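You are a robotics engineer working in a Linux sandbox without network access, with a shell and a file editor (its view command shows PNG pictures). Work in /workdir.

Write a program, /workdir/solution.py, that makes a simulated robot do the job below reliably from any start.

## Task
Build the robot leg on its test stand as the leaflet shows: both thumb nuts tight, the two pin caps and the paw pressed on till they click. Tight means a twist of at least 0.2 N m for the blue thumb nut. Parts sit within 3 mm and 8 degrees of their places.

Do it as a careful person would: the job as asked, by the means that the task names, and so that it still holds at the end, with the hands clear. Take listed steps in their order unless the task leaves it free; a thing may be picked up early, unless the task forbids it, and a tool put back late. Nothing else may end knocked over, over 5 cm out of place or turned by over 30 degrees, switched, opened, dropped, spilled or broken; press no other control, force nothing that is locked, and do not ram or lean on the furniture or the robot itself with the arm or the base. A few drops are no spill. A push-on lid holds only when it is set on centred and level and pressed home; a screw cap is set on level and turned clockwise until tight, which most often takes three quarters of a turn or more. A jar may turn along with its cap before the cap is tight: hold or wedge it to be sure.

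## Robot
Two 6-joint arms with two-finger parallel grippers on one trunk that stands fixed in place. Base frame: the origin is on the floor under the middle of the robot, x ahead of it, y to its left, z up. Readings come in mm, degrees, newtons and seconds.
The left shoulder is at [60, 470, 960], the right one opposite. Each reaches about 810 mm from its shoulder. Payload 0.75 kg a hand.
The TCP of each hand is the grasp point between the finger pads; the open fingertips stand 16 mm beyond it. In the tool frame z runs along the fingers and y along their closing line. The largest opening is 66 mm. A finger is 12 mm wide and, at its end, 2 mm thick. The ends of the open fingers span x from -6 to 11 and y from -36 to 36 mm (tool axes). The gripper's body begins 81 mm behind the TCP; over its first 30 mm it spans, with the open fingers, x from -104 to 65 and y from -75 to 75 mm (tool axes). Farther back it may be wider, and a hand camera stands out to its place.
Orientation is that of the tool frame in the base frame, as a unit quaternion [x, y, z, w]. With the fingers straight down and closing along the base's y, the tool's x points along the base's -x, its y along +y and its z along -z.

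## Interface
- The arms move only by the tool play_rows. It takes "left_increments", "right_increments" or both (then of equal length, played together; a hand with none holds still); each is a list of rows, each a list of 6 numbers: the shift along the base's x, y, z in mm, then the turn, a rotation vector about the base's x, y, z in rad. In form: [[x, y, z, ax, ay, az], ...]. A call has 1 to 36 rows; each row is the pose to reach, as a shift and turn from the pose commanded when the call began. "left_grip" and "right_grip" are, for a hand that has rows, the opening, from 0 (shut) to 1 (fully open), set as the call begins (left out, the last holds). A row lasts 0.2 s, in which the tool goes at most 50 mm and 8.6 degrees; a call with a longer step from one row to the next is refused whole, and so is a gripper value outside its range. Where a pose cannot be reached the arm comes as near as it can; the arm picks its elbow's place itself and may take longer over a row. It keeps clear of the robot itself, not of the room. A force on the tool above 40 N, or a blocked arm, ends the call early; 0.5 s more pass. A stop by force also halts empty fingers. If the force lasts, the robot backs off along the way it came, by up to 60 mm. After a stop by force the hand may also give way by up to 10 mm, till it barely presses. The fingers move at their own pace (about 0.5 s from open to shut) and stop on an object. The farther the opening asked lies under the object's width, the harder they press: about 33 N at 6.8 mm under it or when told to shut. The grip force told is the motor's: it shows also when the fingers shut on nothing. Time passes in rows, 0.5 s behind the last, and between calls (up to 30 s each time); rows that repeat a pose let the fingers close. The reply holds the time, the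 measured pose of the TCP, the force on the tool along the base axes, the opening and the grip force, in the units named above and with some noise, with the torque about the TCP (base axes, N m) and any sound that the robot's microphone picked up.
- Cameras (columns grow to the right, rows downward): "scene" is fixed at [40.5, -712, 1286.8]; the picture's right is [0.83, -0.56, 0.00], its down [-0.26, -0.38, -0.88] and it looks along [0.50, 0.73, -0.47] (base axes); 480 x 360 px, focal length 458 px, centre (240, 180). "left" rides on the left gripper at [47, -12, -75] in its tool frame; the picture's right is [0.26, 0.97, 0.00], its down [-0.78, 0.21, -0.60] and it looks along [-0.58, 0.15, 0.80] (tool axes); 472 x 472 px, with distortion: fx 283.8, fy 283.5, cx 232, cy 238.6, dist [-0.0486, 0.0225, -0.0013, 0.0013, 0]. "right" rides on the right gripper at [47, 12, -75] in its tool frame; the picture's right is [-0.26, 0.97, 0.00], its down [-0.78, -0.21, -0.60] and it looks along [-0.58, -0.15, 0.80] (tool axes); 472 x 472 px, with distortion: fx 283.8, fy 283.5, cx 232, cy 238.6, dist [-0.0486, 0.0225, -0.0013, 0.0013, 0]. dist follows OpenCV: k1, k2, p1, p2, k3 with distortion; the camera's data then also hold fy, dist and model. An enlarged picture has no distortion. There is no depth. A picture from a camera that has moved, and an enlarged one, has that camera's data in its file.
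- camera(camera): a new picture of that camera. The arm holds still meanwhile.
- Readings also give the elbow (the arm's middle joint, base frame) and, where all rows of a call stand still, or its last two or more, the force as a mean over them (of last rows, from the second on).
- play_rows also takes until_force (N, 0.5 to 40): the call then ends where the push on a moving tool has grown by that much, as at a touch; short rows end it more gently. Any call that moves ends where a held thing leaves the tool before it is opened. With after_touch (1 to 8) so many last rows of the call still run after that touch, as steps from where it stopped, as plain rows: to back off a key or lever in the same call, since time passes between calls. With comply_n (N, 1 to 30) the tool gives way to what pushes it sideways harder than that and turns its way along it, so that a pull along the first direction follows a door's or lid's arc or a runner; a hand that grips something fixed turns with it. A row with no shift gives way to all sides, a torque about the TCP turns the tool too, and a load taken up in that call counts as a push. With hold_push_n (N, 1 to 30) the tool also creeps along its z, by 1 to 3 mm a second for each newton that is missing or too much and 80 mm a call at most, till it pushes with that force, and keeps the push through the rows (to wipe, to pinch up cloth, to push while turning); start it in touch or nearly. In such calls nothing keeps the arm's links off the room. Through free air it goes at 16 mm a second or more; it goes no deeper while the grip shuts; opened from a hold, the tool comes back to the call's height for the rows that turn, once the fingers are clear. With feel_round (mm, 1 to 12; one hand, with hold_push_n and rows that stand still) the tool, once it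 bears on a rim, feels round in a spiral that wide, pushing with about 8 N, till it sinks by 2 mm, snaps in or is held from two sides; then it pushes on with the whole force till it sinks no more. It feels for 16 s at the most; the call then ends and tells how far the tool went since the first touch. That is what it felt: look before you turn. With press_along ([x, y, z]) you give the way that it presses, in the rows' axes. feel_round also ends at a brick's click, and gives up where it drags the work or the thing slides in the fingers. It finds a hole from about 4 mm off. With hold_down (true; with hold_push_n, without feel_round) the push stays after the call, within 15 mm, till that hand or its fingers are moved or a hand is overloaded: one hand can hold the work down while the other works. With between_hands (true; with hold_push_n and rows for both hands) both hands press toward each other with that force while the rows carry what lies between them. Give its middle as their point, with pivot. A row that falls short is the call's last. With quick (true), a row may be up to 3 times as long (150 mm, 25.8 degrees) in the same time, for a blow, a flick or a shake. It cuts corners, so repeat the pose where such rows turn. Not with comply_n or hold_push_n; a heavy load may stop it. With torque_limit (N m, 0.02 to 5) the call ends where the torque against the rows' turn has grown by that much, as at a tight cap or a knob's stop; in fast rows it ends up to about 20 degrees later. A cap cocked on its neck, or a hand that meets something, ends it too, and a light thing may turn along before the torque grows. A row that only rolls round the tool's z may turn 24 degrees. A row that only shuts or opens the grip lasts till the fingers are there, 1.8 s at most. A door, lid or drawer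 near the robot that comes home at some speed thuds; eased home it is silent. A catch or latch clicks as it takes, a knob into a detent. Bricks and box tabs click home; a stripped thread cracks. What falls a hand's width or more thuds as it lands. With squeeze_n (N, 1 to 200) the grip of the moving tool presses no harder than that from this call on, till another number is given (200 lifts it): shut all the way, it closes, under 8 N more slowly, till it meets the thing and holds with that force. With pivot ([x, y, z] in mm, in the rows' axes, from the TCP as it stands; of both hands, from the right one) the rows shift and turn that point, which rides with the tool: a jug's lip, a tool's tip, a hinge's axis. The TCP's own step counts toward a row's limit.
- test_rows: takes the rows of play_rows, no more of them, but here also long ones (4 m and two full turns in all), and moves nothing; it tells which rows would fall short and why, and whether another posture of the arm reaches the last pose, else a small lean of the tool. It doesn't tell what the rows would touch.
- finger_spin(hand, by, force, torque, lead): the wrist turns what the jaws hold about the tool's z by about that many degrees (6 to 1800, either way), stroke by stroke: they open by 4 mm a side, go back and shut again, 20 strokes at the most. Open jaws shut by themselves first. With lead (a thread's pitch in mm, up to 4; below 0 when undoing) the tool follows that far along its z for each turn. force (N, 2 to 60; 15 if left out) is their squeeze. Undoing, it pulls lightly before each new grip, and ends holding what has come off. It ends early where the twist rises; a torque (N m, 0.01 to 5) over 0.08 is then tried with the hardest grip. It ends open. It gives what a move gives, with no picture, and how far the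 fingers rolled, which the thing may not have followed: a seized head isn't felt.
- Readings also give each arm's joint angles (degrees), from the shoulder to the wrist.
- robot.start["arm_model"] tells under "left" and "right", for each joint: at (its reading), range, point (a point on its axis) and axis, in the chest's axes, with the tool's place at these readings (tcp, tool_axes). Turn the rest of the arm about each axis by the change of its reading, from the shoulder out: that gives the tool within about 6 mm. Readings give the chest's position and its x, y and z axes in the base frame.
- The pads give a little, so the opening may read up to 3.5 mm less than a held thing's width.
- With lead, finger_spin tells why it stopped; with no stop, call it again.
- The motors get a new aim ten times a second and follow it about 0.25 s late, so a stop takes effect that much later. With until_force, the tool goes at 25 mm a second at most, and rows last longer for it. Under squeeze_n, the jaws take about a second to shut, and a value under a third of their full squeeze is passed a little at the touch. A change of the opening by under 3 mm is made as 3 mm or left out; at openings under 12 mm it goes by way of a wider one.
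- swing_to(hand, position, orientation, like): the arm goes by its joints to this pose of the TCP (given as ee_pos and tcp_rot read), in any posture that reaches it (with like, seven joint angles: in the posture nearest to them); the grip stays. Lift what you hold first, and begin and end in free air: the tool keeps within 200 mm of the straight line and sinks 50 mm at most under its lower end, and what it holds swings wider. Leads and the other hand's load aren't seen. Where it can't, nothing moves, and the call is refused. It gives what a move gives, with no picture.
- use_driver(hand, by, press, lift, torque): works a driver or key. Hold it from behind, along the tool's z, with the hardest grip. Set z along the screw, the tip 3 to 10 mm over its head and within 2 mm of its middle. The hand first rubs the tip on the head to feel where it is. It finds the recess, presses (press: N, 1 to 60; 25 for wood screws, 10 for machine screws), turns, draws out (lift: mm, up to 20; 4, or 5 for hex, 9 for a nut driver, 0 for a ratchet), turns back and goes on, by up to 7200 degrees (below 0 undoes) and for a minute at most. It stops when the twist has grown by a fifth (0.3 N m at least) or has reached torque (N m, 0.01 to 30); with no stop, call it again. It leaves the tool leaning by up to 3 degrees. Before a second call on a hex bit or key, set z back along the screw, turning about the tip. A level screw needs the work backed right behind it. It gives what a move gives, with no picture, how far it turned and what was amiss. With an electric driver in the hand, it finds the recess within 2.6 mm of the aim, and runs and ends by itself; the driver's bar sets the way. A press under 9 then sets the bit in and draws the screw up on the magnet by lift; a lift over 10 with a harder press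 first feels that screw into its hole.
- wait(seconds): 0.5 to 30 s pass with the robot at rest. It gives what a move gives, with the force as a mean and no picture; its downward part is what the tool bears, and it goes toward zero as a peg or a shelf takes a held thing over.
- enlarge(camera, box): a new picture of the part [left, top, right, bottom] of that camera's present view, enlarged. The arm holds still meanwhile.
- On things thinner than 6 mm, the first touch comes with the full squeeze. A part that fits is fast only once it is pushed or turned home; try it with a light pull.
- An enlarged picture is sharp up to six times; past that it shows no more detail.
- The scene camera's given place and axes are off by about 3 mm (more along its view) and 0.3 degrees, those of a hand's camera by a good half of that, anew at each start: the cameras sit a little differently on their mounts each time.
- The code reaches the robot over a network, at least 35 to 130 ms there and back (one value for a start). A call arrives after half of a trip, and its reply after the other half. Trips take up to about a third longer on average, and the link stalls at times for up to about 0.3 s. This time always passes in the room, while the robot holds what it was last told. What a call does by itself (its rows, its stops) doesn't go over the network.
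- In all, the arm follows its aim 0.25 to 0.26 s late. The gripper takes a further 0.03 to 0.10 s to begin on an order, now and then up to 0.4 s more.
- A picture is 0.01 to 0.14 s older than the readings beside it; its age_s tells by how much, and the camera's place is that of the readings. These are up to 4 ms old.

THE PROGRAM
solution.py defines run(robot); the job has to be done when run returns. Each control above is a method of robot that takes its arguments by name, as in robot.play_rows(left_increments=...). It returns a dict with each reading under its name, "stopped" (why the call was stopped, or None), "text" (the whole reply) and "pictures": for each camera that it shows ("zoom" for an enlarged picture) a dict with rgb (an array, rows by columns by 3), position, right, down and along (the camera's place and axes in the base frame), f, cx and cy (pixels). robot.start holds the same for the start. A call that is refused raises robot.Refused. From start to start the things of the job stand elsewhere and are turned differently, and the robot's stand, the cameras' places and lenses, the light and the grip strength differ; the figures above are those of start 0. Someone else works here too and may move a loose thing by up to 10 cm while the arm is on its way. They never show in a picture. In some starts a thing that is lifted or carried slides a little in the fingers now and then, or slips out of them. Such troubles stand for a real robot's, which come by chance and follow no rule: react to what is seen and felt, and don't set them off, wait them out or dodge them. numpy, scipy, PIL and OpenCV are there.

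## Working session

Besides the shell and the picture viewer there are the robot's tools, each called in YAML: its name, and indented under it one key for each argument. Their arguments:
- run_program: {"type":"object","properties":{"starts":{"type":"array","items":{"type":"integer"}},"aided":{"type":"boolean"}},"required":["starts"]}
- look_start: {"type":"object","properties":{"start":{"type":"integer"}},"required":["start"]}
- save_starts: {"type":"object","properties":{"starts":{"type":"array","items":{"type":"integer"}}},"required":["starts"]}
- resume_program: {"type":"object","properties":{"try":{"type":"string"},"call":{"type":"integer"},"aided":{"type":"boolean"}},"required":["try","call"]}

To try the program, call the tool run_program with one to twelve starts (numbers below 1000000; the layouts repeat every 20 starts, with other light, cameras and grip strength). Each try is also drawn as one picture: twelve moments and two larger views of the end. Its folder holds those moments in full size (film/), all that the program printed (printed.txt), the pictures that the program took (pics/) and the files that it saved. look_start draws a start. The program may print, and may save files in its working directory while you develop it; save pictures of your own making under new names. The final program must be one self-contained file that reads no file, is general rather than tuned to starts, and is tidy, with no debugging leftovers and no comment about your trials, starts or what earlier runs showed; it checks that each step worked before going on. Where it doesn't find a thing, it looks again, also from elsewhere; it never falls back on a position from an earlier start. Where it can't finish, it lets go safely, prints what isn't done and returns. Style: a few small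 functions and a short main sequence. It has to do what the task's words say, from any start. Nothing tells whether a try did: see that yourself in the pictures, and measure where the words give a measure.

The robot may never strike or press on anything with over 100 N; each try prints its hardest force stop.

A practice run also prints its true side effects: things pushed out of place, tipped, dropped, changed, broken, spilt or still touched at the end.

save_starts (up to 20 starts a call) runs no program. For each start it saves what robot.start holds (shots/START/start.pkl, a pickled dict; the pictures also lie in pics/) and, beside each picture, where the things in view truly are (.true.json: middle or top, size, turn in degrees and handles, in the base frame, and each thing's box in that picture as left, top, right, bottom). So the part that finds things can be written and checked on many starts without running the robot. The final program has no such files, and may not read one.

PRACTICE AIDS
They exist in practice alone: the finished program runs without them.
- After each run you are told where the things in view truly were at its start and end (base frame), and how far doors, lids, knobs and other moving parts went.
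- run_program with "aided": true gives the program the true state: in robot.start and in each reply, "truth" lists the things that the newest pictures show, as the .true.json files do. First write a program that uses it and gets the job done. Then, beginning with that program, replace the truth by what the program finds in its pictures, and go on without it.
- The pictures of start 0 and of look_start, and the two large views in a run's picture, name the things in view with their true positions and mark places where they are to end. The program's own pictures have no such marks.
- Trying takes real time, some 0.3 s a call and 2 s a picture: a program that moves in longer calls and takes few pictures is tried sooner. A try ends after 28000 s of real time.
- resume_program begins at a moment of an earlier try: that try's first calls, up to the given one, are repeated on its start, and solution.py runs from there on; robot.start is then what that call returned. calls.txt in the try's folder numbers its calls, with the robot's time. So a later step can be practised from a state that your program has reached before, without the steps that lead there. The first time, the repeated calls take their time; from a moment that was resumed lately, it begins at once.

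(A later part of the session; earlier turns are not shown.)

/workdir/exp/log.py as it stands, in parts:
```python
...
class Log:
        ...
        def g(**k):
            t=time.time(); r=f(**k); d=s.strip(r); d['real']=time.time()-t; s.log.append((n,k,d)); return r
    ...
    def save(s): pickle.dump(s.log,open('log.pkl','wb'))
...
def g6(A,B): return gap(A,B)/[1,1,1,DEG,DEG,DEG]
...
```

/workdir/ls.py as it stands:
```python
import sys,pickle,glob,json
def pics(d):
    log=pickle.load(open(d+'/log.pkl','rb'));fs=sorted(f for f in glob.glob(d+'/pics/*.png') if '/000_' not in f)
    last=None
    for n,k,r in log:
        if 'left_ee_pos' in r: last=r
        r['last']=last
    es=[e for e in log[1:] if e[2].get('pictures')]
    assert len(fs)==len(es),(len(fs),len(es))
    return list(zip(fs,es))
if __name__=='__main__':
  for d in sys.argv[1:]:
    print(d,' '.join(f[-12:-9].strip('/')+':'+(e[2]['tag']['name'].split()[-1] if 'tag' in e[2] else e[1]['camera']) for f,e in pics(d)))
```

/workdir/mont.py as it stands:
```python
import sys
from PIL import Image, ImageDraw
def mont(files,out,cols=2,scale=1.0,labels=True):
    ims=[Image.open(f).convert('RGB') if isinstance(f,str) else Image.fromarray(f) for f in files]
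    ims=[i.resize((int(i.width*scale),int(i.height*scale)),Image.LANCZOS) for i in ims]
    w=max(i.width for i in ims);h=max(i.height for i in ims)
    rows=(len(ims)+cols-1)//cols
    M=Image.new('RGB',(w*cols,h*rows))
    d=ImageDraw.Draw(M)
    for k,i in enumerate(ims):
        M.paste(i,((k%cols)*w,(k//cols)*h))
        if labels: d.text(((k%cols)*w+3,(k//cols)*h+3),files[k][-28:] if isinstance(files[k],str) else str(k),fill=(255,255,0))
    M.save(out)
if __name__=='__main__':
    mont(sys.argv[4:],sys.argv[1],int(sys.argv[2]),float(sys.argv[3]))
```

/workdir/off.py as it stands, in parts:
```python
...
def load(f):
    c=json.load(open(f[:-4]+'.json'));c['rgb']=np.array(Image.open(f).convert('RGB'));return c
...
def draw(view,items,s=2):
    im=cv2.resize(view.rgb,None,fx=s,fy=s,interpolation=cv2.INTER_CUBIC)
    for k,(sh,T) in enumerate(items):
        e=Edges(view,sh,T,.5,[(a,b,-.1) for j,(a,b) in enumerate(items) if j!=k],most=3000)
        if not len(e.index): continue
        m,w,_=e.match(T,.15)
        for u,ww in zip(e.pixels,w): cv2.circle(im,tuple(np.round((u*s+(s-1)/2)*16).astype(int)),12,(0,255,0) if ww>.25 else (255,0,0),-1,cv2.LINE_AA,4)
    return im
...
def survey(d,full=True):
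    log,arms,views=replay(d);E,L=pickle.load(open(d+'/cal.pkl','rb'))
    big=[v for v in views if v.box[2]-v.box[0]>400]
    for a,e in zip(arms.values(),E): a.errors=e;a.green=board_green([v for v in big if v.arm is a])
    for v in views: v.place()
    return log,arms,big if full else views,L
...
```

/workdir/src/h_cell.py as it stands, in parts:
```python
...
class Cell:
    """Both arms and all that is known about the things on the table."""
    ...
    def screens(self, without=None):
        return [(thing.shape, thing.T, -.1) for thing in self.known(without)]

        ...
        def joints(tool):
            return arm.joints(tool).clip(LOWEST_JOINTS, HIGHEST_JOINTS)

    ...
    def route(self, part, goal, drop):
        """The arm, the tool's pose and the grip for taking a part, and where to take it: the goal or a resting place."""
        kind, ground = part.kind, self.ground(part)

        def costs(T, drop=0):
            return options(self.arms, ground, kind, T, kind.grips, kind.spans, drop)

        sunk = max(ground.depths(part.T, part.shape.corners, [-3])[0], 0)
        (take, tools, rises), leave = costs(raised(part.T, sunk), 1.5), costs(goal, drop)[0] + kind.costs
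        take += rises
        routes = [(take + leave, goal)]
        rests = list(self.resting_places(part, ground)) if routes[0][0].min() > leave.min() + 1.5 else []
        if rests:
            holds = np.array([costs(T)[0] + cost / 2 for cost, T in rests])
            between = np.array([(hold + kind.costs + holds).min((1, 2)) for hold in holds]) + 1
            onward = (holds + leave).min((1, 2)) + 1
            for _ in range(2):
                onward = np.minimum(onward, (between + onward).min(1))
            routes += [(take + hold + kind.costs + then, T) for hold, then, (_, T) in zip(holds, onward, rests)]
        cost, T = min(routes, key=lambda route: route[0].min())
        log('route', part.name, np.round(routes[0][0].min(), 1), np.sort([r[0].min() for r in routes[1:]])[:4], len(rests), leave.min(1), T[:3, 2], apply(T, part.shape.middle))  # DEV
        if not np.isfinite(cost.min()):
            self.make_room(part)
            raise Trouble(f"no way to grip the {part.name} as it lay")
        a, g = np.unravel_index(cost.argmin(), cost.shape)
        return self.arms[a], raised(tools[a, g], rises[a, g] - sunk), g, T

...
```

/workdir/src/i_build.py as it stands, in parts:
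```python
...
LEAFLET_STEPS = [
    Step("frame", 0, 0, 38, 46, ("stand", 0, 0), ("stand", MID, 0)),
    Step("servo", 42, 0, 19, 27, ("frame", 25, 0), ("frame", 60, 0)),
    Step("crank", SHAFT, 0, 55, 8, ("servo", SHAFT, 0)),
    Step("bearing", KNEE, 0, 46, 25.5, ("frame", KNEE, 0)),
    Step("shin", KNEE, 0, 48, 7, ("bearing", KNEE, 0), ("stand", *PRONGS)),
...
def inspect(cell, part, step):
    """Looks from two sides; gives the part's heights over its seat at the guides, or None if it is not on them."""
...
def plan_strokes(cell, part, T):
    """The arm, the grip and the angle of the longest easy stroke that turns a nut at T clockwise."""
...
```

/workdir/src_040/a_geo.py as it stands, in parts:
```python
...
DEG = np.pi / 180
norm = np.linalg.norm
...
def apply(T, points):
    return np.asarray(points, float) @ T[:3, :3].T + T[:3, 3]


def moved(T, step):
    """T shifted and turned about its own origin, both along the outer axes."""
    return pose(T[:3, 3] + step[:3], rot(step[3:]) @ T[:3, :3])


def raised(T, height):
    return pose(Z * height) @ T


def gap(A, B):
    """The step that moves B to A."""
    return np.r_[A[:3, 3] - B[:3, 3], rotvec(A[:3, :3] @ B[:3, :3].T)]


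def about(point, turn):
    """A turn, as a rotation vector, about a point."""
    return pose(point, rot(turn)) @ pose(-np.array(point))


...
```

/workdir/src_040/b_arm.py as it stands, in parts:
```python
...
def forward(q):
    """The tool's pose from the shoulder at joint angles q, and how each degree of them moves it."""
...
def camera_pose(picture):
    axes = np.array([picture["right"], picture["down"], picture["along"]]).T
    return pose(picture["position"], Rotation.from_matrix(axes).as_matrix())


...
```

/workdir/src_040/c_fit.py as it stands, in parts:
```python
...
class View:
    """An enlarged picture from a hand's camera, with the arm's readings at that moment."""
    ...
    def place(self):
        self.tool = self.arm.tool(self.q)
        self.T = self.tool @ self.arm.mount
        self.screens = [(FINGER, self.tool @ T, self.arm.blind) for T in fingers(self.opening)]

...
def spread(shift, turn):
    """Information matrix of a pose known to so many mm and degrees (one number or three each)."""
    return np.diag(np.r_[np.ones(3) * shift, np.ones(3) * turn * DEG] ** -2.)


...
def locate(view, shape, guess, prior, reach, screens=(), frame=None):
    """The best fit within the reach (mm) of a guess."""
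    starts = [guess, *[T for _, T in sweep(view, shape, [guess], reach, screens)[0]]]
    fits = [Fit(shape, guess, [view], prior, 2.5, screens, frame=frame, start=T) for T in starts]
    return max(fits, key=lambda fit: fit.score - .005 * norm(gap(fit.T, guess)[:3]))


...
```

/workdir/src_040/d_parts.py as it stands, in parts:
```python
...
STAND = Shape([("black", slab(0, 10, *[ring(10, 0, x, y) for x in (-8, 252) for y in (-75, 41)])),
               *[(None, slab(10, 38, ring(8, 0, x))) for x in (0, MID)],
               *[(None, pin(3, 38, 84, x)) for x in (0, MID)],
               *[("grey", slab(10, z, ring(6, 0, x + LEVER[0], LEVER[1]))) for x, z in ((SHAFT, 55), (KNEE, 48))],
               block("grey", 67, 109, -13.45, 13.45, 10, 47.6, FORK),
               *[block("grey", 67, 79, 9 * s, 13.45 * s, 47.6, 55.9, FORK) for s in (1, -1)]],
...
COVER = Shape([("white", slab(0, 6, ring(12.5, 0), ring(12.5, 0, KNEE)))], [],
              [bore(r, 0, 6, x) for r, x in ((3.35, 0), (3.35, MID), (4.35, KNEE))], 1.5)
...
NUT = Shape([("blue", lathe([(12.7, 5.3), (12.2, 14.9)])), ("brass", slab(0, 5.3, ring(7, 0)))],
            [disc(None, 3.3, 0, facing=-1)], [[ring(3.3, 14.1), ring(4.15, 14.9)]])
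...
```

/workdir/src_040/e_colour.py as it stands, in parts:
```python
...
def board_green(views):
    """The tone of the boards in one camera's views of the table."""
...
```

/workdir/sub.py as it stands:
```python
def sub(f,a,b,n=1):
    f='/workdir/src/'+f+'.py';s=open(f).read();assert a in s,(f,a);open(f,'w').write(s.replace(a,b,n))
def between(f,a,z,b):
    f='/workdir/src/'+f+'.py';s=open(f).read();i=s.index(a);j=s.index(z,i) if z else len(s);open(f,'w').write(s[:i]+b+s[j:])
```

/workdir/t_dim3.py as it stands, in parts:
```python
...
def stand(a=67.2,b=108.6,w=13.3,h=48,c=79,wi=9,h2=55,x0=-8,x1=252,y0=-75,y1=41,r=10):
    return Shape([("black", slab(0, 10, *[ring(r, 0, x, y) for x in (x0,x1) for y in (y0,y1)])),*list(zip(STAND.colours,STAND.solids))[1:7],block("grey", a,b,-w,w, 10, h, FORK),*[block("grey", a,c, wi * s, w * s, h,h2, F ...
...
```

```bash
cd /workdir && cat > e.py <<'EOF'
from sub import *
sub('h_cell',"""        (take, tools, rises), leave = costs(raised(part.T, sunk), 1.5), costs(goal, drop)[0] + kind.costs
        take += rises
""","""        (take, tools, rises), (leave, ends, _) = costs(raised(part.T, sunk), 1.5), costs(goal, drop)
        take += rises
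        leave += kind.costs
        if part.name == "bearing":      # it needs a light touch, which a slanting hand lacks
            leave += 15 * (ends[..., 2, 2] + .8).clip(0)
""")
EOF
python e.py; python final.py
```

```text
unused [('run', 1698), ('_', 640)]
undefined set()
1709 lines; >120: 39 max 147
```

run_program:
  starts: [146,147,148,149,150,151]

```text
start 146: the program ran to its end; ended at 2946 s after 1095 calls; force stops 0; side effects: none; picture: runs/044_start146/film.png
truly, at the start (base frame, mm): leg test stand middle [450.0, 104.0, 782.0], turned 171.0 degrees; dark thigh frame middle [353.0, 346.0, 776.0], turned -90.0 degrees; purple knee servo middle [479.0, -304.0, 773.0], turned 139.0 degrees; orange crank middle [335.0, -294.0, 761.0], turned -176.0 degrees; small knee bearing middle [349.0, -71.0, 743.0], turned 158.0 degrees; small knee bearing middle [437.0, -109.0, 743.0], turned -93.0 degrees; pale shin middle [543.0, 343.0, 765.0], turned -50.0 degrees; orange link rod middle [411.0, 345.0, 762.0], turned -90.0 degrees; aluminium spacer middle [322.0, -219.0, 761.0], turned 102.0 degrees; aluminium spacer middle [483.0, -99.0, 747.0], turned -1.0 degrees; white thigh cover middle [467.0, 346.0, 762.0], turned -90.0 degrees; white pin cap middle [450.0, -177.0, 756.0], turned -90.0 degrees; white pin cap middle [433.0, -353.0, 756.0], turned 94.0 degrees; blue thumb nut middle [547.0, -190.0, 758.0], turned 31.0 degrees; blue thumb nut middle [544.0, -356.0, 758.0], turned 105.0 degrees; black rubber paw middle [372.0, -366.0, 760.0], turned -170.0 degrees
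truly, at the end (base frame, mm): leg test stand middle [450.0, 104.0, 782.0], turned 171.0 degrees; dark thigh frame middle [485.0, 81.0, 795.0], turned 171.0 degrees; purple knee servo middle [526.0, 75.0, 781.0], turned 170.0 degrees; small knee bearing middle [403.0, 95.0, 789.0], turned 172.0 degrees; small knee bearing middle [403.0, 95.0, 800.0], turned -9.0 degrees; pale shin middle [372.0, 122.0, 802.0], turned 171.0 degrees; orange link rod middle [467.0, 59.0, 806.0], turned 171.0 degrees; aluminium spacer middle [568.0, 68.0, 796.0], turned -79.0 degrees; white thigh cover middle [486.0, 81.0, 809.0], turned 171.0 degrees; white pin cap middle [525.0, 50.0, 815.0], turned 176.0 degrees; white pin cap middle [410.0, 69.0, 815.0], turned -50.0 degrees; blue thumb nut middle [568.0, 68.0, 819.0], turned -4.0 degrees; blue thumb nut middle [462.0, 85.0, 819.0], turned -140.0 degrees; black rubber paw middle [337.0, 171.0, 812.0], turned 86.0 degrees; leg frame board middle [455.0, 345.0, 753.0], turned -90.0 degrees

start 147: the program ran to its end; ended at 3043 s after 1124 calls; force stops 0; side effects: none; picture: runs/044_start147/film.png
truly, at the start (base frame, mm): leg test stand middle [391.0, 108.0, 782.0], turned -86.0 degrees; dark thigh frame middle [303.0, 396.0, 776.0], turned -90.0 degrees; purple knee servo middle [384.0, -127.0, 773.0], turned -29.0 degrees; orange crank middle [314.0, -86.0, 761.0], turned 137.0 degrees; small knee bearing middle [268.0, 11.0, 743.0], turned -171.0 degrees; small knee bearing middle [368.0, -196.0, 754.0], turned -126.0 degrees; pale shin middle [493.0, 393.0, 765.0], turned -50.0 degrees; orange link rod middle [361.0, 395.0, 762.0], turned -90.0 degrees; aluminium spacer middle [279.0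, -256.0, 761.0], turned -25.0 degrees; aluminium spacer middle [261.0, -25.0, 750.0], turned -109.0 degrees; white thigh cover middle [417.0, 396.0, 762.0], turned -90.0 degrees; white pin cap middle [443.0, -128.0, 756.0], turned 104.0 degrees; white pin cap middle [348.0, -309.0, 756.0], turned -106.0 degrees; blue thumb nut middle [501.0, -107.0, 758.0], turned -102.0 degrees; blue thumb nut middle [477.0, -303.0, 758.0], turned -90.0 degrees; black rubber paw middle [275.0, -301.0, 760.0], turned 73.0 degrees
truly, at the end (base frame, mm): leg test stand middle [391.0, 110.0, 782.0], turned -86.0 degrees; dark thigh frame middle [405.0, 150.0, 795.0], turned -85.0 degrees; purple knee servo middle [401.0, 191.0, 781.0], turned -85.0 degrees; orange crank middle [413.0, 186.0, 805.0], turned -84.0 degrees; pale shin middle [393.0, 30.0, 802.0], turned -85.0 degrees; orange link rod middle [431.0, 137.0, 806.0], turned 95.0 degrees; white thigh cover middle [405.0, 150.0, 809.0], turned -86.0 degrees; white pin cap middle [436.0, 80.0, 815.0], turned 81.0 degrees; white pin cap middle [426.0, 195.0, 815.0], turned 15.0 degrees; blue thumb nut middle [399.0, 233.0, 819.0], turned -31.0 degrees; blue thumb nut middle [407.0, 126.0, 819.0], turned 174.0 degrees; black rubber paw middle [354.0, -16.0, 812.0], turned 143.0 degrees; leg frame board middle [405.0, 395.0, 753.0], turned -90.0 degrees
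Trying again: the fingers missed the bearing.

start 148: the program ran to its end; ended at 2902 s after 1093 calls; force stops 0; side effects: none; picture: runs/044_start148/film.png
truly, at the start (base frame, mm): leg test stand middle [420.0, 67.0, 782.0], turned -166.0 degrees; dark thigh frame middle [353.0, 346.0, 776.0], turned -90.0 degrees; purple knee servo middle [492.0, -303.0, 773.0], turned 165.0 degrees; orange crank middle [453.0, -112.0, 758.0], turned -66.0 degrees; small knee bearing middle [316.0, -78.0, 743.0], turned 146.0 degrees; small knee bearing middle [368.0, -64.0, 743.0], turned -85.0 degrees; pale shin middle [543.0, 343.0, 765.0], turned -50.0 degrees; orange link rod middle [411.0, 345.0, 762.0], turned -90.0 degrees; aluminium spacer middle [299.0, -227.0, 750.0], turned -178.0 degrees; aluminium spacer middle [513.0, -112.0, 750.0], turned -103.0 degrees; white thigh cover middle [467.0, 346.0, 762.0], turned -90.0 degrees; white pin cap middle [393.0, -167.0, 756.0], turned -132.0 degrees; white pin cap middle [334.0, -315.0, 756.0], turned 0.0 degrees; blue thumb nut middle [616.0, -209.0, 747.0], turned -90.0 degrees; blue thumb nut middle [624.0, -256.0, 747.0], turned -52.0 degrees; black rubber paw middle [358.0, -384.0, 754.0], turned -22.0 degrees
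truly, at the end (base frame, mm): leg test stand middle [421.0, 68.0, 782.0], turned -166.0 degrees; dark thigh frame middle [463.0, 61.0, 795.0], turned -166.0 degrees; purple knee servo middle [503.0, 71.0, 781.0], turned -165.0 degrees; orange crank middle [501.0, 59.0, 805.0], turned -166.0 degrees; small knee bearing middle [382.0, 40.0, 789.0], turned -15.0 degrees; small knee bearing middle [382.0, 40.0, 800.0], turned 77.0 degrees; pale shin middle [343.0, 52.0, 802.0], turned -165.0 degrees; orange link rod middle [456.0, 33.0, 806.0], turned 14.0 degrees; aluminium spacer middle [440.0, 55.0, 796.0], turned 48.0 degrees; aluminium spacer middle [543.0, 81.0, 796.0], turned -148.0 degrees; white thigh cover middle [462.0, 61.0, 809.0], turned -166.0 degrees; white pin cap middle [400.0, 19.0, 815.0], turned 46.0 degrees; white pin cap middle [511.0, 47.0, 815.0], turned -174.0 degrees; blue thumb nut middle [544.0, 81.0, 819.0], turned -34.0 degrees; blue thumb nut middle [440.0, 55.0, 819.0], turned -4.0 degrees; black rubber paw middle [292.0, 83.0, 812.0], turned 147.0 degrees

start 149: the program ran to its end; ended at 3532 s after 1286 calls; force stops 0; side effects: none; picture: runs/044_start149/film.png
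truly, at the start (base frame, mm): leg test stand middle [437.0, 16.0, 782.0], turned -1.0 degrees; dark thigh frame middle [350.0, 388.0, 776.0], turned -99.0 degrees; purple knee servo middle [410.0, -179.0, 773.0], turned -81.0 degrees; orange crank middle [328.0, -279.0, 761.0], turned 85.0 degrees; small knee bearing middle [470.0, -280.0, 754.0], turned 135.0 degrees; small knee bearing middle [302.0, -231.0, 743.0], turned -28.0 degrees; pale shin middle [537.0, 356.0, 765.0], turned -59.0 degrees; orange link rod middle [407.0, 379.0, 762.0], turned -99.0 degrees; aluminium spacer middle [513.0, -237.0, 761.0], turned -101.0 degrees; aluminium spacer middle [506.0, -276.0, 761.0], turned -87.0 degrees; white thigh cover middle [462.0, 370.0, 762.0], turned -99.0 degrees; white pin cap middle [408.0, -86.0, 745.0], turned -31.0 degrees; white pin cap middle [513.0, -383.0, 745.0], turned 124.0 degrees; blue thumb nut middle [538.0, -132.0, 758.0], turned 112.0 degrees; blue thumb nut middle [522.0, -334.0, 758.0], turned 32.0 degrees; black rubber paw middle [345.0, -340.0, 760.0], turned -153.0 degrees
truly, at the end (base frame, mm): leg test stand middle [430.0, 27.0, 782.0], turned -6.0 degrees; dark thigh frame middle [393.0, 49.0, 795.0], turned -6.0 degrees; purple knee servo middle [352.0, 53.0, 781.0], turned -6.0 degrees; orange crank middle [358.0, 63.0, 805.0], turned -6.0 degrees; pale shin middle [507.0, 16.0, 802.0], turned -6.0 degrees; orange link rod middle [409.0, 73.0, 806.0], turned -5.0 degrees; aluminium spacer middle [310.0, 57.0, 796.0], turned -140.0 degrees; aluminium spacer middle [417.0, 46.0, 796.0], turned 153.0 degrees; white thigh cover middle [393.0, 49.0, 809.0], turned -6.0 degrees; white pin cap middle [466.0, 67.0, 815.0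], turned -147.0 degrees; white pin cap middle [352.0, 78.0, 815.0], turned -115.0 degrees; blue thumb nut middle [371.0, -177.0, 758.0], turned -90.0 degrees; blue thumb nut middle [310.0, 58.0, 819.0], turned -11.0 degrees; black rubber paw middle [345.0, -340.0, 760.0], turned -153.0 degrees; leg frame board middle [450.0, 372.0, 753.0], turned -99.0 degrees; leg fittings board middle [455.0, -245.0, 753.0], turned -90.0 degrees
Trying again: the left arm stopped: stopped in row 23 (left hand): the held thing left the tool; the commanded pose is now the measured one.
Trying again: the left arm stopped: stopped in row 13 (left hand): the held thing left the tool; the commanded pose is now the measured one.
Trying again: the left arm stopped: stopped in row 36 (left hand): the held thing left the tool; the commanded pose is now the measured one.
Trying again: the cover is not where it was.
Trying again: the cover is not where it was.
Trying again: the cover is not where it was.
Trying again: the cover is not where it was.
Giving up: the nut could not be fitted. Not fitted: nut, nut, paw.

start 150: the program ran to its end; ended at 2666 s after 972 calls; force stops 0; side effects: none; picture: runs/044_start150/film.png
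truly, at the start (base frame, mm): leg test stand middle [395.0, 67.0, 782.0], turned -19.0 degrees; dark thigh frame middle [349.0, 331.0, 776.0], turned -87.0 degrees; purple knee servo middle [373.0, -251.0, 773.0], turned 39.0 degrees; orange crank middle [428.0, -169.0, 761.0], turned 34.0 degrees; small knee bearing middle [322.0, -89.0, 743.0], turned -21.0 degrees; small knee bearing middle [291.0, -177.0, 743.0], turned -170.0 degrees; pale shin middle [538.0, 338.0, 765.0], turned -47.0 degrees; orange link rod middle [407.0, 333.0, 762.0], turned -87.0 degrees; aluminium spacer middle [498.0, -265.0, 761.0], turned 23.0 degrees; aluminium spacer middle [501.0, -223.0, 761.0], turned -90.0 degrees; white thigh cover middle [463.0, 337.0, 762.0], turned -87.0 degrees; white pin cap middle [498.0, -146.0, 756.0], turned 126.0 degrees; white pin cap middle [545.0, -381.0, 745.0], turned 164.0 degrees; blue thumb nut middle [534.0, -102.0, 747.0], turned -51.0 degrees; blue thumb nut middle [639.0, -247.0, 747.0], turned 34.0 degrees; black rubber paw middle [364.0, -328.0, 760.0], turned 121.0 degrees
truly, at the end (base frame, mm): leg test stand middle [394.0, 67.0, 782.0], turned -19.0 degrees; dark thigh frame middle [363.0, 96.0, 795.0], turned -19.0 degrees; purple knee servo middle [324.0, 110.0, 781.0], turned -18.0 degrees; orange crank middle [332.0, 119.0, 805.0], turned -17.0 degrees; small knee bearing middle [442.0, 70.0, 800.0], turned 12.0 degrees; pale shin middle [468.0, 39.0, 802.0], turned -18.0 degrees; orange link rod middle [384.0, 116.0, 806.0], turned -18.0 degrees; aluminium spacer middle [385.0, 88.0, 796.0], turned -148.0 degrees; aluminium spacer middle [284.0, 123.0, 796.0], turned 105.0 degrees; white thigh cover middle [363.0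, 96.0, 809.0], turned -19.0 degrees; white pin cap middle [438.0, 98.0, 815.0], turned -120.0 degrees; white pin cap middle [329.0, 134.0, 815.0], turned -26.0 degrees; blue thumb nut middle [285.0, 123.0, 819.0], turned -84.0 degrees; blue thumb nut middle [386.0, 88.0, 819.0], turned -1.0 degrees; black rubber paw middle [494.0, -15.0, 812.0], turned -70.0 degrees; leg frame board middle [451.0, 336.0, 753.0], turned -87.0 degrees

start 151: the program ran to its end; ended at 3610 s after 1334 calls; force stops 0; side effects: none; picture: runs/044_start151/film.png
truly, at the start (base frame, mm): leg test stand middle [487.0, 150.0, 782.0], turned -82.0 degrees; dark thigh frame middle [353.0, 446.0, 776.0], turned -90.0 degrees; purple knee servo middle [453.0, -172.0, 773.0], turned -12.0 degrees; orange crank middle [489.0, -87.0, 761.0], turned 67.0 degrees; small knee bearing middle [328.0, 22.0, 743.0], turned -86.0 degrees; small knee bearing middle [378.0, -213.0, 754.0], turned 119.0 degrees; pale shin middle [543.0, 443.0, 765.0], turned -50.0 degrees; orange link rod middle [411.0, 445.0, 762.0], turned -90.0 degrees; aluminium spacer middle [371.0, -84.0, 761.0], turned -66.0 degrees; aluminium spacer middle [483.0, -214.0, 761.0], turned 140.0 degrees; white thigh cover middle [467.0, 446.0, 762.0], turned -90.0 degrees; white pin cap middle [323.0, -99.0, 756.0], turned 33.0 degrees; white pin cap middle [305.0, -253.0, 745.0], turned 89.0 degrees; blue thumb nut middle [576.0, -44.0, 758.0], turned -15.0 degrees; blue thumb nut middle [569.0, -243.0, 758.0], turned 138.0 degrees; black rubber paw middle [480.0, -312.0, 749.0], turned 94.0 degrees
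truly, at the end (base frame, mm): leg test stand middle [480.0, 154.0, 782.0], turned -79.0 degrees; dark thigh frame middle [490.0, 195.0, 795.0], turned -80.0 degrees; purple knee servo middle [482.0, 236.0, 781.0], turned -80.0 degrees; small knee bearing middle [505.0, 113.0, 800.0], turned -109.0 degrees; pale shin middle [490.0, 75.0, 802.0], turned -79.0 degrees; orange link rod middle [517.0, 187.0, 806.0], turned 101.0 degrees; aluminium spacer middle [474.0, 277.0, 796.0], turned 107.0 degrees; white thigh cover middle [489.0, 195.0, 809.0], turned -80.0 degrees; white pin cap middle [527.0, 130.0, 815.0], turned 85.0 degrees; white pin cap middle [506.0, 243.0, 815.0], turned 112.0 degrees; blue thumb nut middle [494.0, 172.0, 819.0], turned -164.0 degrees; blue thumb nut middle [474.0, 277.0, 819.0], turned -96.0 degrees; black rubber paw middle [457.0, 26.0, 812.0], turned -162.0 degrees; leg frame board middle [455.0, 445.0, 753.0], turned -90.0 degrees
Trying again: the fingers missed the cap.
Trying again: the left arm stopped: stopped in row 35 (left hand): the held thing left the tool; the commanded pose is now the measured one.
Trying again: the left arm stopped: stopped in row 29 (left hand): the held thing left the tool; the commanded pose is now the measured one.
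```

```bash
cd /workdir && d=runs/044_start149; grep -n "swing_to" $d/calls.txt | cut -c1-60 | tr '\n' ';'; ls $d/pics/*.png | tail -32 | xargs -n1 basename | tr '\n' ' '; python mont.py v/a.png 8 0.36 $(ls $d/pics/*_zoom.png | sort -V | tail -40)
```

```text
788:788 2138.2 s swing_to;806:806 2184.2 s swing_to;901:901 2455.8 s swing_to;929:929 2536.0 s swing_to;1033:1033 2838.6 s swing_to;846_zoom.png 849_zoom.png 867_zoom.png 873_zoom.png 877_zoom.png 880_zoom.png 884_zoom.png 887_zoom.png 890_zoom.png 894_zoom.png 897_zoom.png 900_zoom.png 905_zoom.png 908_zoom.png 912_zoom.png 915_zoom.png 919_zoom.png 922_zoom.png 926_zoom.png 929_zoom.png 932_zoom.png 935_zoom.png 938_zoom.png 941_zoom.png 944_zoom.png 947_zoom.png 964_zoom.png 970_zoom.png 973_zoom.png 977_zoom.png 992_zoom.png 999_zoom.png 
```

View /workdir/v/a.png

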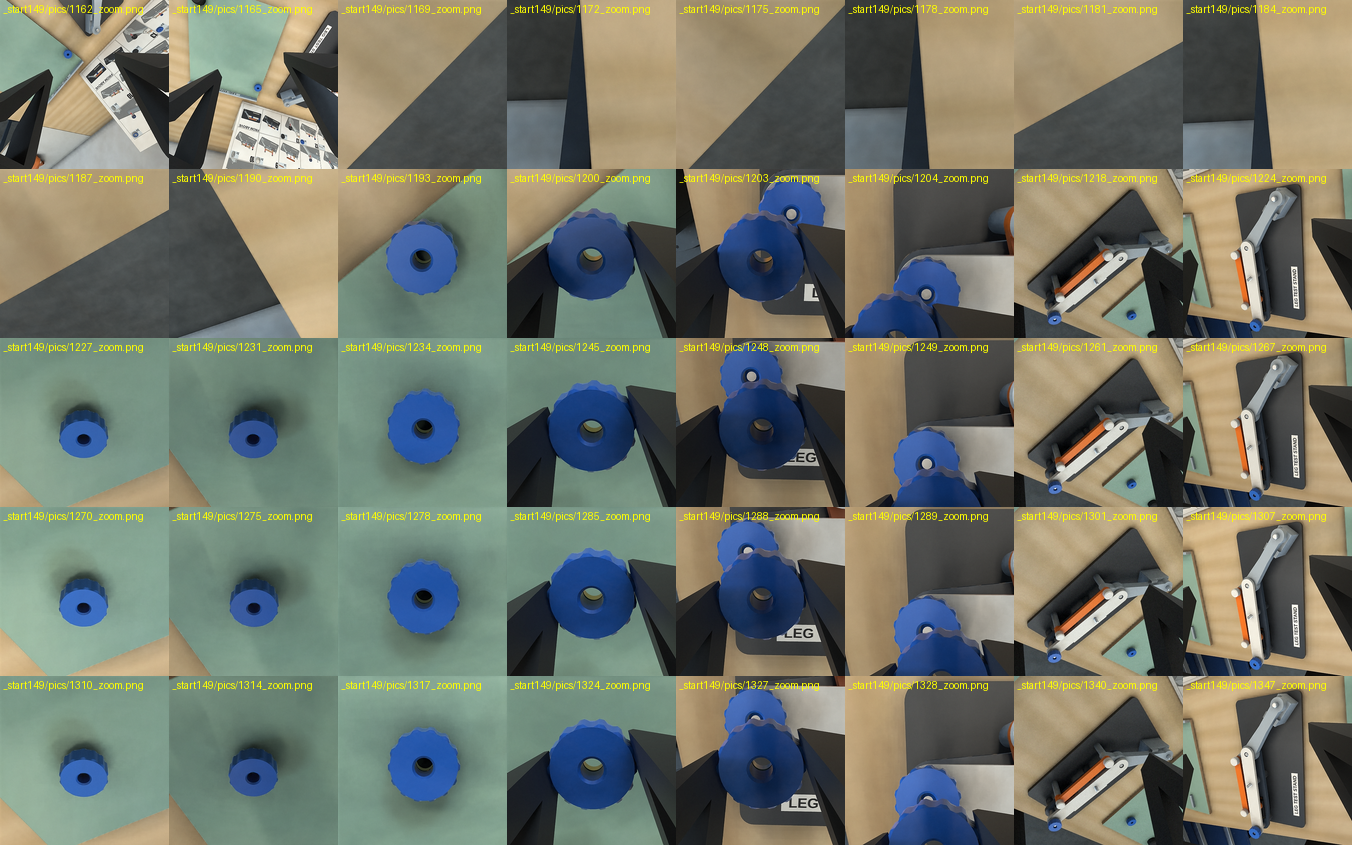

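```bash
cd /workdir && d=runs/044_start149; awk 'NR>985 && NR<1075 && $4!="play_rows"{printf "%s:%s ",$1,$4}' $d/calls.txt; echo; python mont.py v/a.png 6 0.45 $(ls $d/pics/*_zoom.png | sort -V | awk -F/ '{n=$NF+0; if(n>1025 && n<1125) print}' | head -18)
```

```text
987:enlarge 991:enlarge 994:enlarge 997:enlarge 1001:enlarge 1005:enlarge 1008:enlarge 1011:enlarge 1016:enlarge 1033:swing_to 1037:enlarge 1040:enlarge 1043:enlarge 1048:enlarge 1052:enlarge 1055:enlarge 1059:enlarge 1062:enlarge 1065:enlarge 1069:enlarge 1072:enlarge 
```

View /workdir/v/a.png

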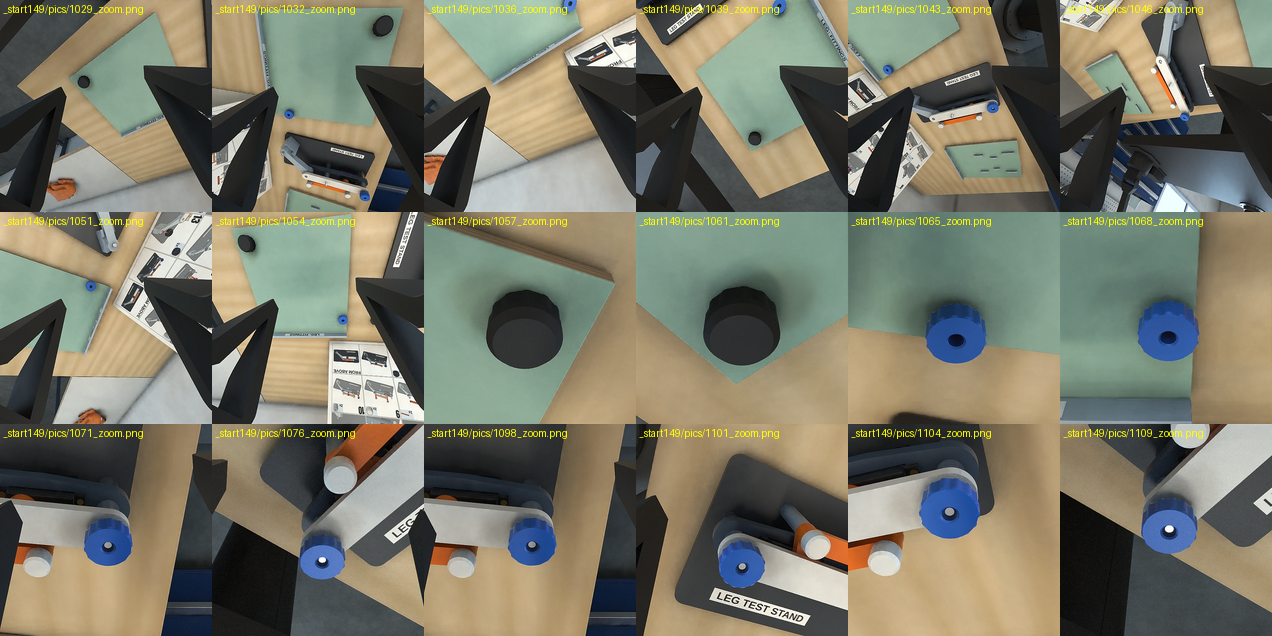

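save_starts:
  starts: [149]

```text
shots/149: start.pkl, pics/000_scene.true.json, pics/000_right.true.json, pics/000_left.true.json
```

```bash
cd /workdir && cat > t23.py <<'EOF'
from off import *
import off
off.log=print;off.shown=lambda *a:'';off.true_offset=lambda *a:'';off.g6=lambda A,B: gap(A,B)/[1,1,1,DEG,DEG,DEG]
d='runs/044_start149'
class R: start=pickle.load(open('shots/149/start.pkl','rb'));Refused=KeyError
c=Cell(R,[s.name for s in LEAFLET_STEPS])
F=sorted(glob.glob(d+'/pics/*_zoom.png'),key=lambda f:int(f.split('/')[-1].split('_')[0]));N=[int(f.split('/')[-1].split('_')[0]) for f in F]
def view(n):
    p=load(F[N.index(n)]);best=[]
    for a in c.arms:
        a.opening=66;v=View(p,a);best.append((norm((a.shoulder@forward(v.q)[0]@a.told_mount)[:3,3]-p['position'])+abs(v.q[0])/100,v))
    side=p.get('camera') or p.get('of');return best,p
print([n for n in N if 880<n<1115]);print({k:v for k,v in load(F[-1]).items() if k!='rgb'})
print(open(d+'/calls.txt').read().splitlines()[780:945:6])
EOF
python t23.py | cut -c1-1500
```

```text
[884, 887, 890, 894, 897, 900, 905, 908, 912, 915, 919, 922, 926, 929, 932, 935, 938, 941, 944, 947, 964, 970, 973, 977, 992, 999, 1002, 1005, 1009, 1012, 1015, 1019, 1022, 1025, 1029, 1032, 1036, 1039, 1043, 1046, 1051, 1054, 1057, 1061, 1065, 1068, 1071, 1076, 1098, 1101, 1104, 1109, 1113]
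{'position': [531.0, -150.4, 1087.6], 'right': [-0.2353, -0.8457, -0.4789], 'down': [-0.9221, 0.0384, 0.3852], 'along': [-0.3074, 0.5322, -0.7888], 'f': 513.4, 'cx': 188.1, 'cy': 299.8, 'age_s': 0.031}
['781 2122.9 s play_rows', '787 2137.4 s play_rows', '793 2151.8 s play_rows', '799 2168.0 s play_rows', '805 2183.3 s play_rows', '811 2200.1 s enlarge', '817 2222.1 s enlarge', '823 2243.4 s play_rows', '829 2263.6 s play_rows', '835 2280.8 s play_rows', '841 2293.9 s enlarge', '847 2307.2 s play_rows', '853 2322.6 s play_rows', '859 2337.5 s play_rows', '865 2347.9 s enlarge', '871 2362.3 s play_rows', '877 2382.9 s play_rows', '883 2406.2 s play_rows', '889 2426.7 s play_rows', '895 2443.6 s play_rows', '901 2455.8 s swing_to', '907 2480.3 s play_rows', '913 2496.8 s play_rows', '919 2509.5 s enlarge', '925 2530.2 s play_rows', '931 2549.3 s play_rows', '937 2569.6 s play_rows', '943 2581.8 s enlarge']
```

```bash
cd /workdir && cat > t23.py <<'EOF'
from off import *
import off
off.log=print;off.shown=lambda *a:'';off.true_offset=lambda *a:'';off.g6=lambda A,B: gap(A,B)/[1,1,1,DEG,DEG,DEG]
d='runs/044_start149'
class R: start=pickle.load(open('shots/149/start.pkl','rb'));Refused=KeyError
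c=Cell(R,[s.name for s in LEAFLET_STEPS])
F={int(f.split('/')[-1].split('_')[0]):f for f in glob.glob(d+'/pics/*_zoom.png')};N=sorted(F)
def view(n,a): a.opening=66;return View(load(F[n]),a)
def overlook(ns):
    V=[view(n,c.arms[i>=8]) for i,n in enumerate(ns)]
    for a,v in zip(c.arms,(V[:8],V[8:])): a.green=board_green(v)
    return V
c.take_stock=lambda v:None
c.overlook=lambda:overlook(N[:16]);c.survey();print(c.stand.T[:3,3],[a.errors.round(1) for a in c.arms]);S0=c.stand.T
ps=list(c.parts)
for s in LEAFLET_STEPS[:13]:
    p=[p for p in ps if p.name==s.name][0];ps.remove(p);p.place=s.place;p.clarity=.6
c.overlook=lambda:overlook([n for n in N if 1002<=n<=1054]);c.survey();print(apply(c.stand.T,STAND.middle),off.g6(c.stand.T,S0),[a.errors.round(1) for a in c.arms])
S=c.stand.T;ims=[]
for n in (973,977,1071,1076,1098,1101,1104,1109):
    r=[]
    for a in c.arms:
        v=view(n,a);f=locate(v,STAND,S,spread((8,8,.5),(.1,.1,3)),12,c.screens(c.stand));r.append((f.score,a.side,f.count,off.g6(f.T,S)[[0,1,5]],v))
    r=max(r,key=first);print(n,r[:4]);ims.append(draw(r[4],[(STAND,S),(COVER,S@LEAFLET_STEPS[11].place),(NUT,S@LEAFLET_STEPS[12].place)],1)[::2,::2])
    F[n]=r[4]
Image.fromarray(np.vstack([np.hstack(ims[:4]),np.hstack(ims[4:])])).save('v/a.png')
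for pair in ((1071,1076),(1098,1101)):
    c.observe_twice=lambda *a:[F[n] for n in pair];print(inspect(c,p,s))
EOF
python t23.py | ./sq 200
```

```text
agreed [10 9 10]
[314.54 37.79 740] [array([.6, -.1, -0 , -.5, 1.2, -.4, .7, .7, .6, -0 , .1, -2.3, 1.4, 5.8, .1, .1, -0]), array([-.4, -.3, .3, 2.5, -1.2, -1.9, -.7, -.7, .7, -0 , 0 , -1.8, .6, 1 , 0 , -0 , -0])]
agreed [9 9 10]
[428.78 30.96 782] [-5.31 22.86 0 0 0 -5.12] [array([.6, -0 , -.1, -.5, 1.3, -.4, .8, .7, -.7, -.1, .1, -2.3, 1.4, 5 , 0 , .1, -0]), array([-.4, -.1, .2, 2.5, -1.1, -2 , -.8, -.7, .2, .1, -0 , -1.7, .
973 (np.float64(.20567161031934428), 'left', 130, array([2.09, -7.95, 2.85]))
977 (np.float64(.3251667882160106), 'left', 84, array([3.07, 7.37, 2.82]))
1071 (np.float64(.5556160775807744), 'right', 47, array([-.05, -.49, .05]))
1076 (np.float64(.646601947241642), 'left', 168, array([.08, -.23, -.03]))
1098 (np.float64(.534095982200737), 'right', 47, array([-.51, .03, .03]))
1101 (np.float64(.6031094797262941), 'right', 489, array([-.34, .03, .02]))
1104 (np.float64(.5380140063453018), 'right', 82, array([-.58, -.27, .08]))
1109 (np.float64(.7179891644175598), 'left', 77, array([-.39, -.14, -.04]))
 stand .63 216 [.01 -.29 -.02]
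 inspect nut .55 /.60 [-.12 .03 -.09] [.16 .57 -.03] TRUE 
[-.09]
 stand .57 535 [-.36 .25 -.01]
 inspect nut .49 /.60 [.07 .03 .23] [-.09 -.15 .2] TRUE 
[.23]
```

View /workdir/v/a.png

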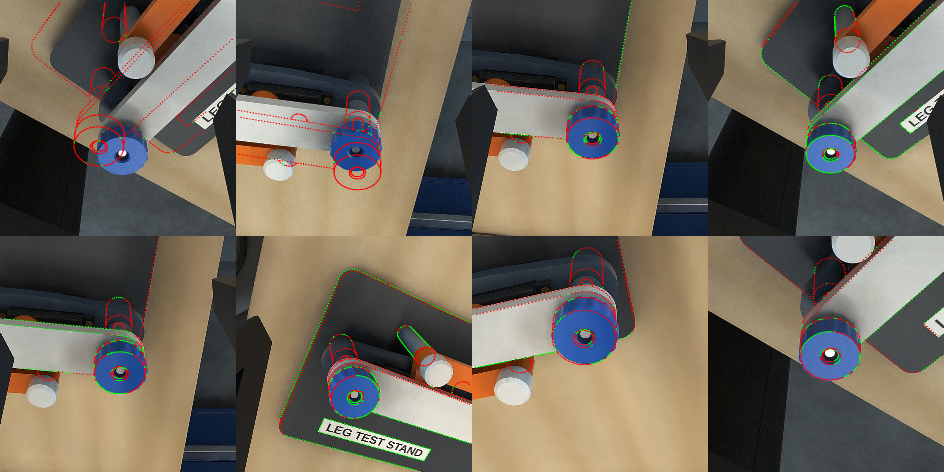

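```bash
cd /workdir && python - <<'EOF'
import glob
d='runs/044_start149'
N=sorted(int(f.split('/')[-1].split('_')[0]) for f in glob.glob(d+'/pics/*_zoom.png'));k=0;out=[];t0=0
for l in open(d+'/calls.txt'):
    w=l.split()
    if not w[0].isdigit(): continue
    if w[3]=='enlarge': s=f'[{N[k]}]';k+=1
    elif w[3]=='swing_to': s='SWING'
    else: s=f'{float(w[1])-t0:.1f}'
    t0=float(w[1])
    if 880<int(w[0])<945 or 1010<int(w[0])<1052: out.append((w[0]+':' if int(w[0])%10==0 else '')+s)
print(' '.join(out))
EOF
python mont.py v/a.png 6 0.45 runs/044_start149/pics/{944,947,964,970,973,977,992,999}_zoom.png
```

```text
[938] 5.1 1.0 [941] 13.1 1.0 [944] 5.3 1.0 890:[947] 6.7 6.1 1.0 2.0 1.0 1.5 5.1 1.4 1.8 900:1.6 SWING 4.9 8.5 1.4 1.0 [964] 8.6 1.4 7.8 910:2.8 1.0 [970] 3.4 1.0 [973] 8.3 2.2 1.0 [977] 920:3.2 1.0 1.8 1.0 1.6 12.1 1.6 1.8 1.6 SWING 930:4.9 8.4 1.4 1.0 [992] 8.5 1.4 7.9 2.0 1.0 940:[999] 8.0 1.0 [1002] 4.5 [1071] 6.5 8.0 1.4 1.0 [1076] 8.6 2.6 1.0 1020:1.8 1.0 1.6 10.6 0.8 1.5 8.1 3.7 1.7 1.2 1030:1.6 1.8 1.9 SWING 5.9 5.9 1.0 [1098] 7.1 1.0 1040:[1101] 6.8 1.0 [1104] 6.3 7.9 1.7 1.0 [1109] 14.3 1050:1.4 1.0
```

View /workdir/v/a.png

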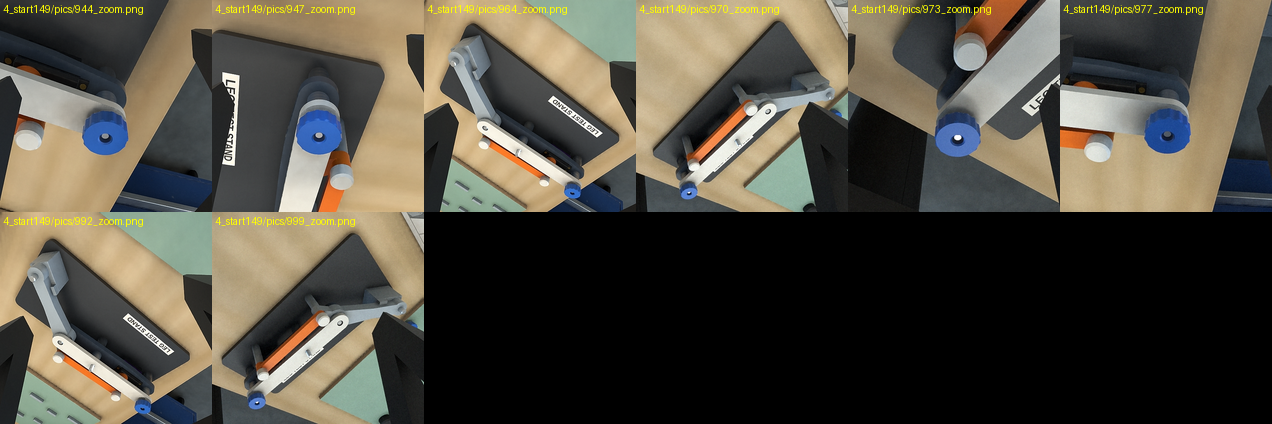

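```bash
cd /workdir && cat >> t23.py <<'EOF'
ag=off.agree
def agree2(shape,g,*a):
    r=ag(shape,g,*a);print('   ',(g[2,3]-812).round(),round(r[0],2),(r[1][:3,3]-apply(c.stand.T,(0,0,72))).round(1),round(np.arccos(r[1][2,2])/DEG));return r
off.agree=agree2;rng=np.random.default_rng(0);off.log=lambda *a:0
for k in range(4):
    c.stand.T=moved(S,rng.normal(0,1,6)*[.5,.5,0,0,0,.002]);c.arms[1].errors[8]+=rng.normal(0,.3);[F[n].place() for n in pair];print(inspect(c,p,s))
goal=S0@s.place
for T in (goal,S@s.place):
  arm,tool,stroke=plan_strokes(c,p,T);q=arm.joints(np.array([about(T[:3,3],-Z*a*DEG)@tool for a in range(0,stroke+1,20)]));print(arm.side,stroke,np.arccos(-tool[2,2])/DEG);print(q.round())
EOF
python t23.py | tail -n +19 | ./sq 200; grep -h twist runs/03[579]_start{89,109,129}/out.txt | ./sq 100
```

```text
 0 .49 [0 .1 .6] 0
 2 .49 [0 .1 .6] 0
 4 .49 [0 .1 .6] 0
[.61]
 0 .49 [0 .1 .5] 0
 2 .49 [0 .1 .5] 0
 4 .49 [0 .1 .6] 0
[.54]
 0 .49 [0 .1 .5] 0
 2 .49 [0 .1 .5] 0
 4 .49 [0 .1 .5] 0
[.51]
 0 .49 [.1 0 .2] 0
 2 .49 [.1 0 .2] 0
 4 .49 [.1 0 .2] 0
[.24]
right 130 0
[[64 53 48 -3 79 -104]
 [64 53 49 -3 79 -84]
 [64 53 49 -3 79 -64]
 [64 53 49 -3 79 -44]
 [64 53 50 -3 79 -24]
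 [64 53 50 -3 79 -4]
 [64 53 50 -3 79 16]]
left 180 0
[[-59 34 85 1 60 -92]
 [-59 34 85 1 60 -72]
 [-59 34 84 1 60 -52]
 [-59 34 84 1 60 -32]
 [-59 34 84 1 60 -12]
 [-59 34 84 1 60 8]
 [-60 34 84 1 60 27]
 [-60 34 84 1 60 47]
 [-60 34 85 1 60 67]
 [-60 34 85 1 60 87]]
 twist left 180 0 turned 2160 [-.11, -.03, -.19] 24.4
 twist left 180 0 turned 0 [.01, .03, .05] 20.8
 twist left 180 0 turned 2160 [.05, .12, -.23] 24.3
 twist left 180 0 turned 0 [.04, .13, -.23] 24.1
 twist left 180 0 turned 2160 [-.07, .04, -.28] 24.3
 twist left 180 0 turned 0 [.03, .04, -.22] 24.3
 twist left 180 0 turned 2160 [-.02, -.1, -.37] 24.3
 twist left 180 0 turned 0 [.09, .02, -.24] 24.1
```

```bash
cd /workdir && python - <<'EOF'
import glob
d='runs/044_start149'
N=sorted(int(f.split('/')[-1].split('_')[0]) for f in glob.glob(d+'/pics/*_zoom.png'));k=0;out=[];t0=0
for l in open(d+'/calls.txt'):
    w=l.split()
    if not w[0].isdigit(): continue
    if w[3]=='enlarge': s=f'[{N[k]}]';k+=1
    elif w[3]=='swing_to': s='SWING'
    else: s=f'{float(w[1])-t0:.0f}'
    t0=float(w[1])
    if 700<int(w[0])<892: out.append((w[0]+':' if int(w[0])%20==0 else '')+s)
print(' '.join(out))
EOF
python mont.py v/a.png 8 0.34 $(ls runs/044_start149/pics/*_zoom.png | sort -V | awk -F/ '{n=$NF+0; if(n>750 && n<948) print}' | grep -v "88[47]_\|89[047]_\|90[058]_\|91[259]_\|92[269]_" | tail -16)
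```

```text
1 [754] 8 3 1 [758] 3 1 2 1 2 8 1 2 8 4 2 8 1 720:2 8 4 2 8 1 2 8 4 2 8 1 2 8 4 2 8 1 2 8 740:4 2 8 1 2 8 4 2 8 1 2 8 4 2 8 1 2 8 4 2 760:8 1 2 8 4 2 8 1 1 8 4 2 8 1 2 8 4 2 8 1 780:2 8 4 2 4 1 2 2 SWING 6 1 [846] 5 1 [849] 9 3 1 2 1 800:1 2 8 2 2 2 SWING 5 8 1 1 [867] 9 1 8 3 1 [873] 8 4 820:1 [877] 8 1 [880] 8 6 1 [884] 5 1 [887] 7 1 [890] 8 3 1 [894] 8 840:1 [897] 4 1 [900] 4 3 1 [905] 5 1 [908] 8 1 1 [912] 5 1 [915] 8 860:3 1 [919] 5 1 [922] 8 1 1 [926] 3 1 [929] 13 1 [932] 5 1 [935] 16 880:1 [938] 5 1 [941] 13 1 [944] 5 1 [947] 7
```

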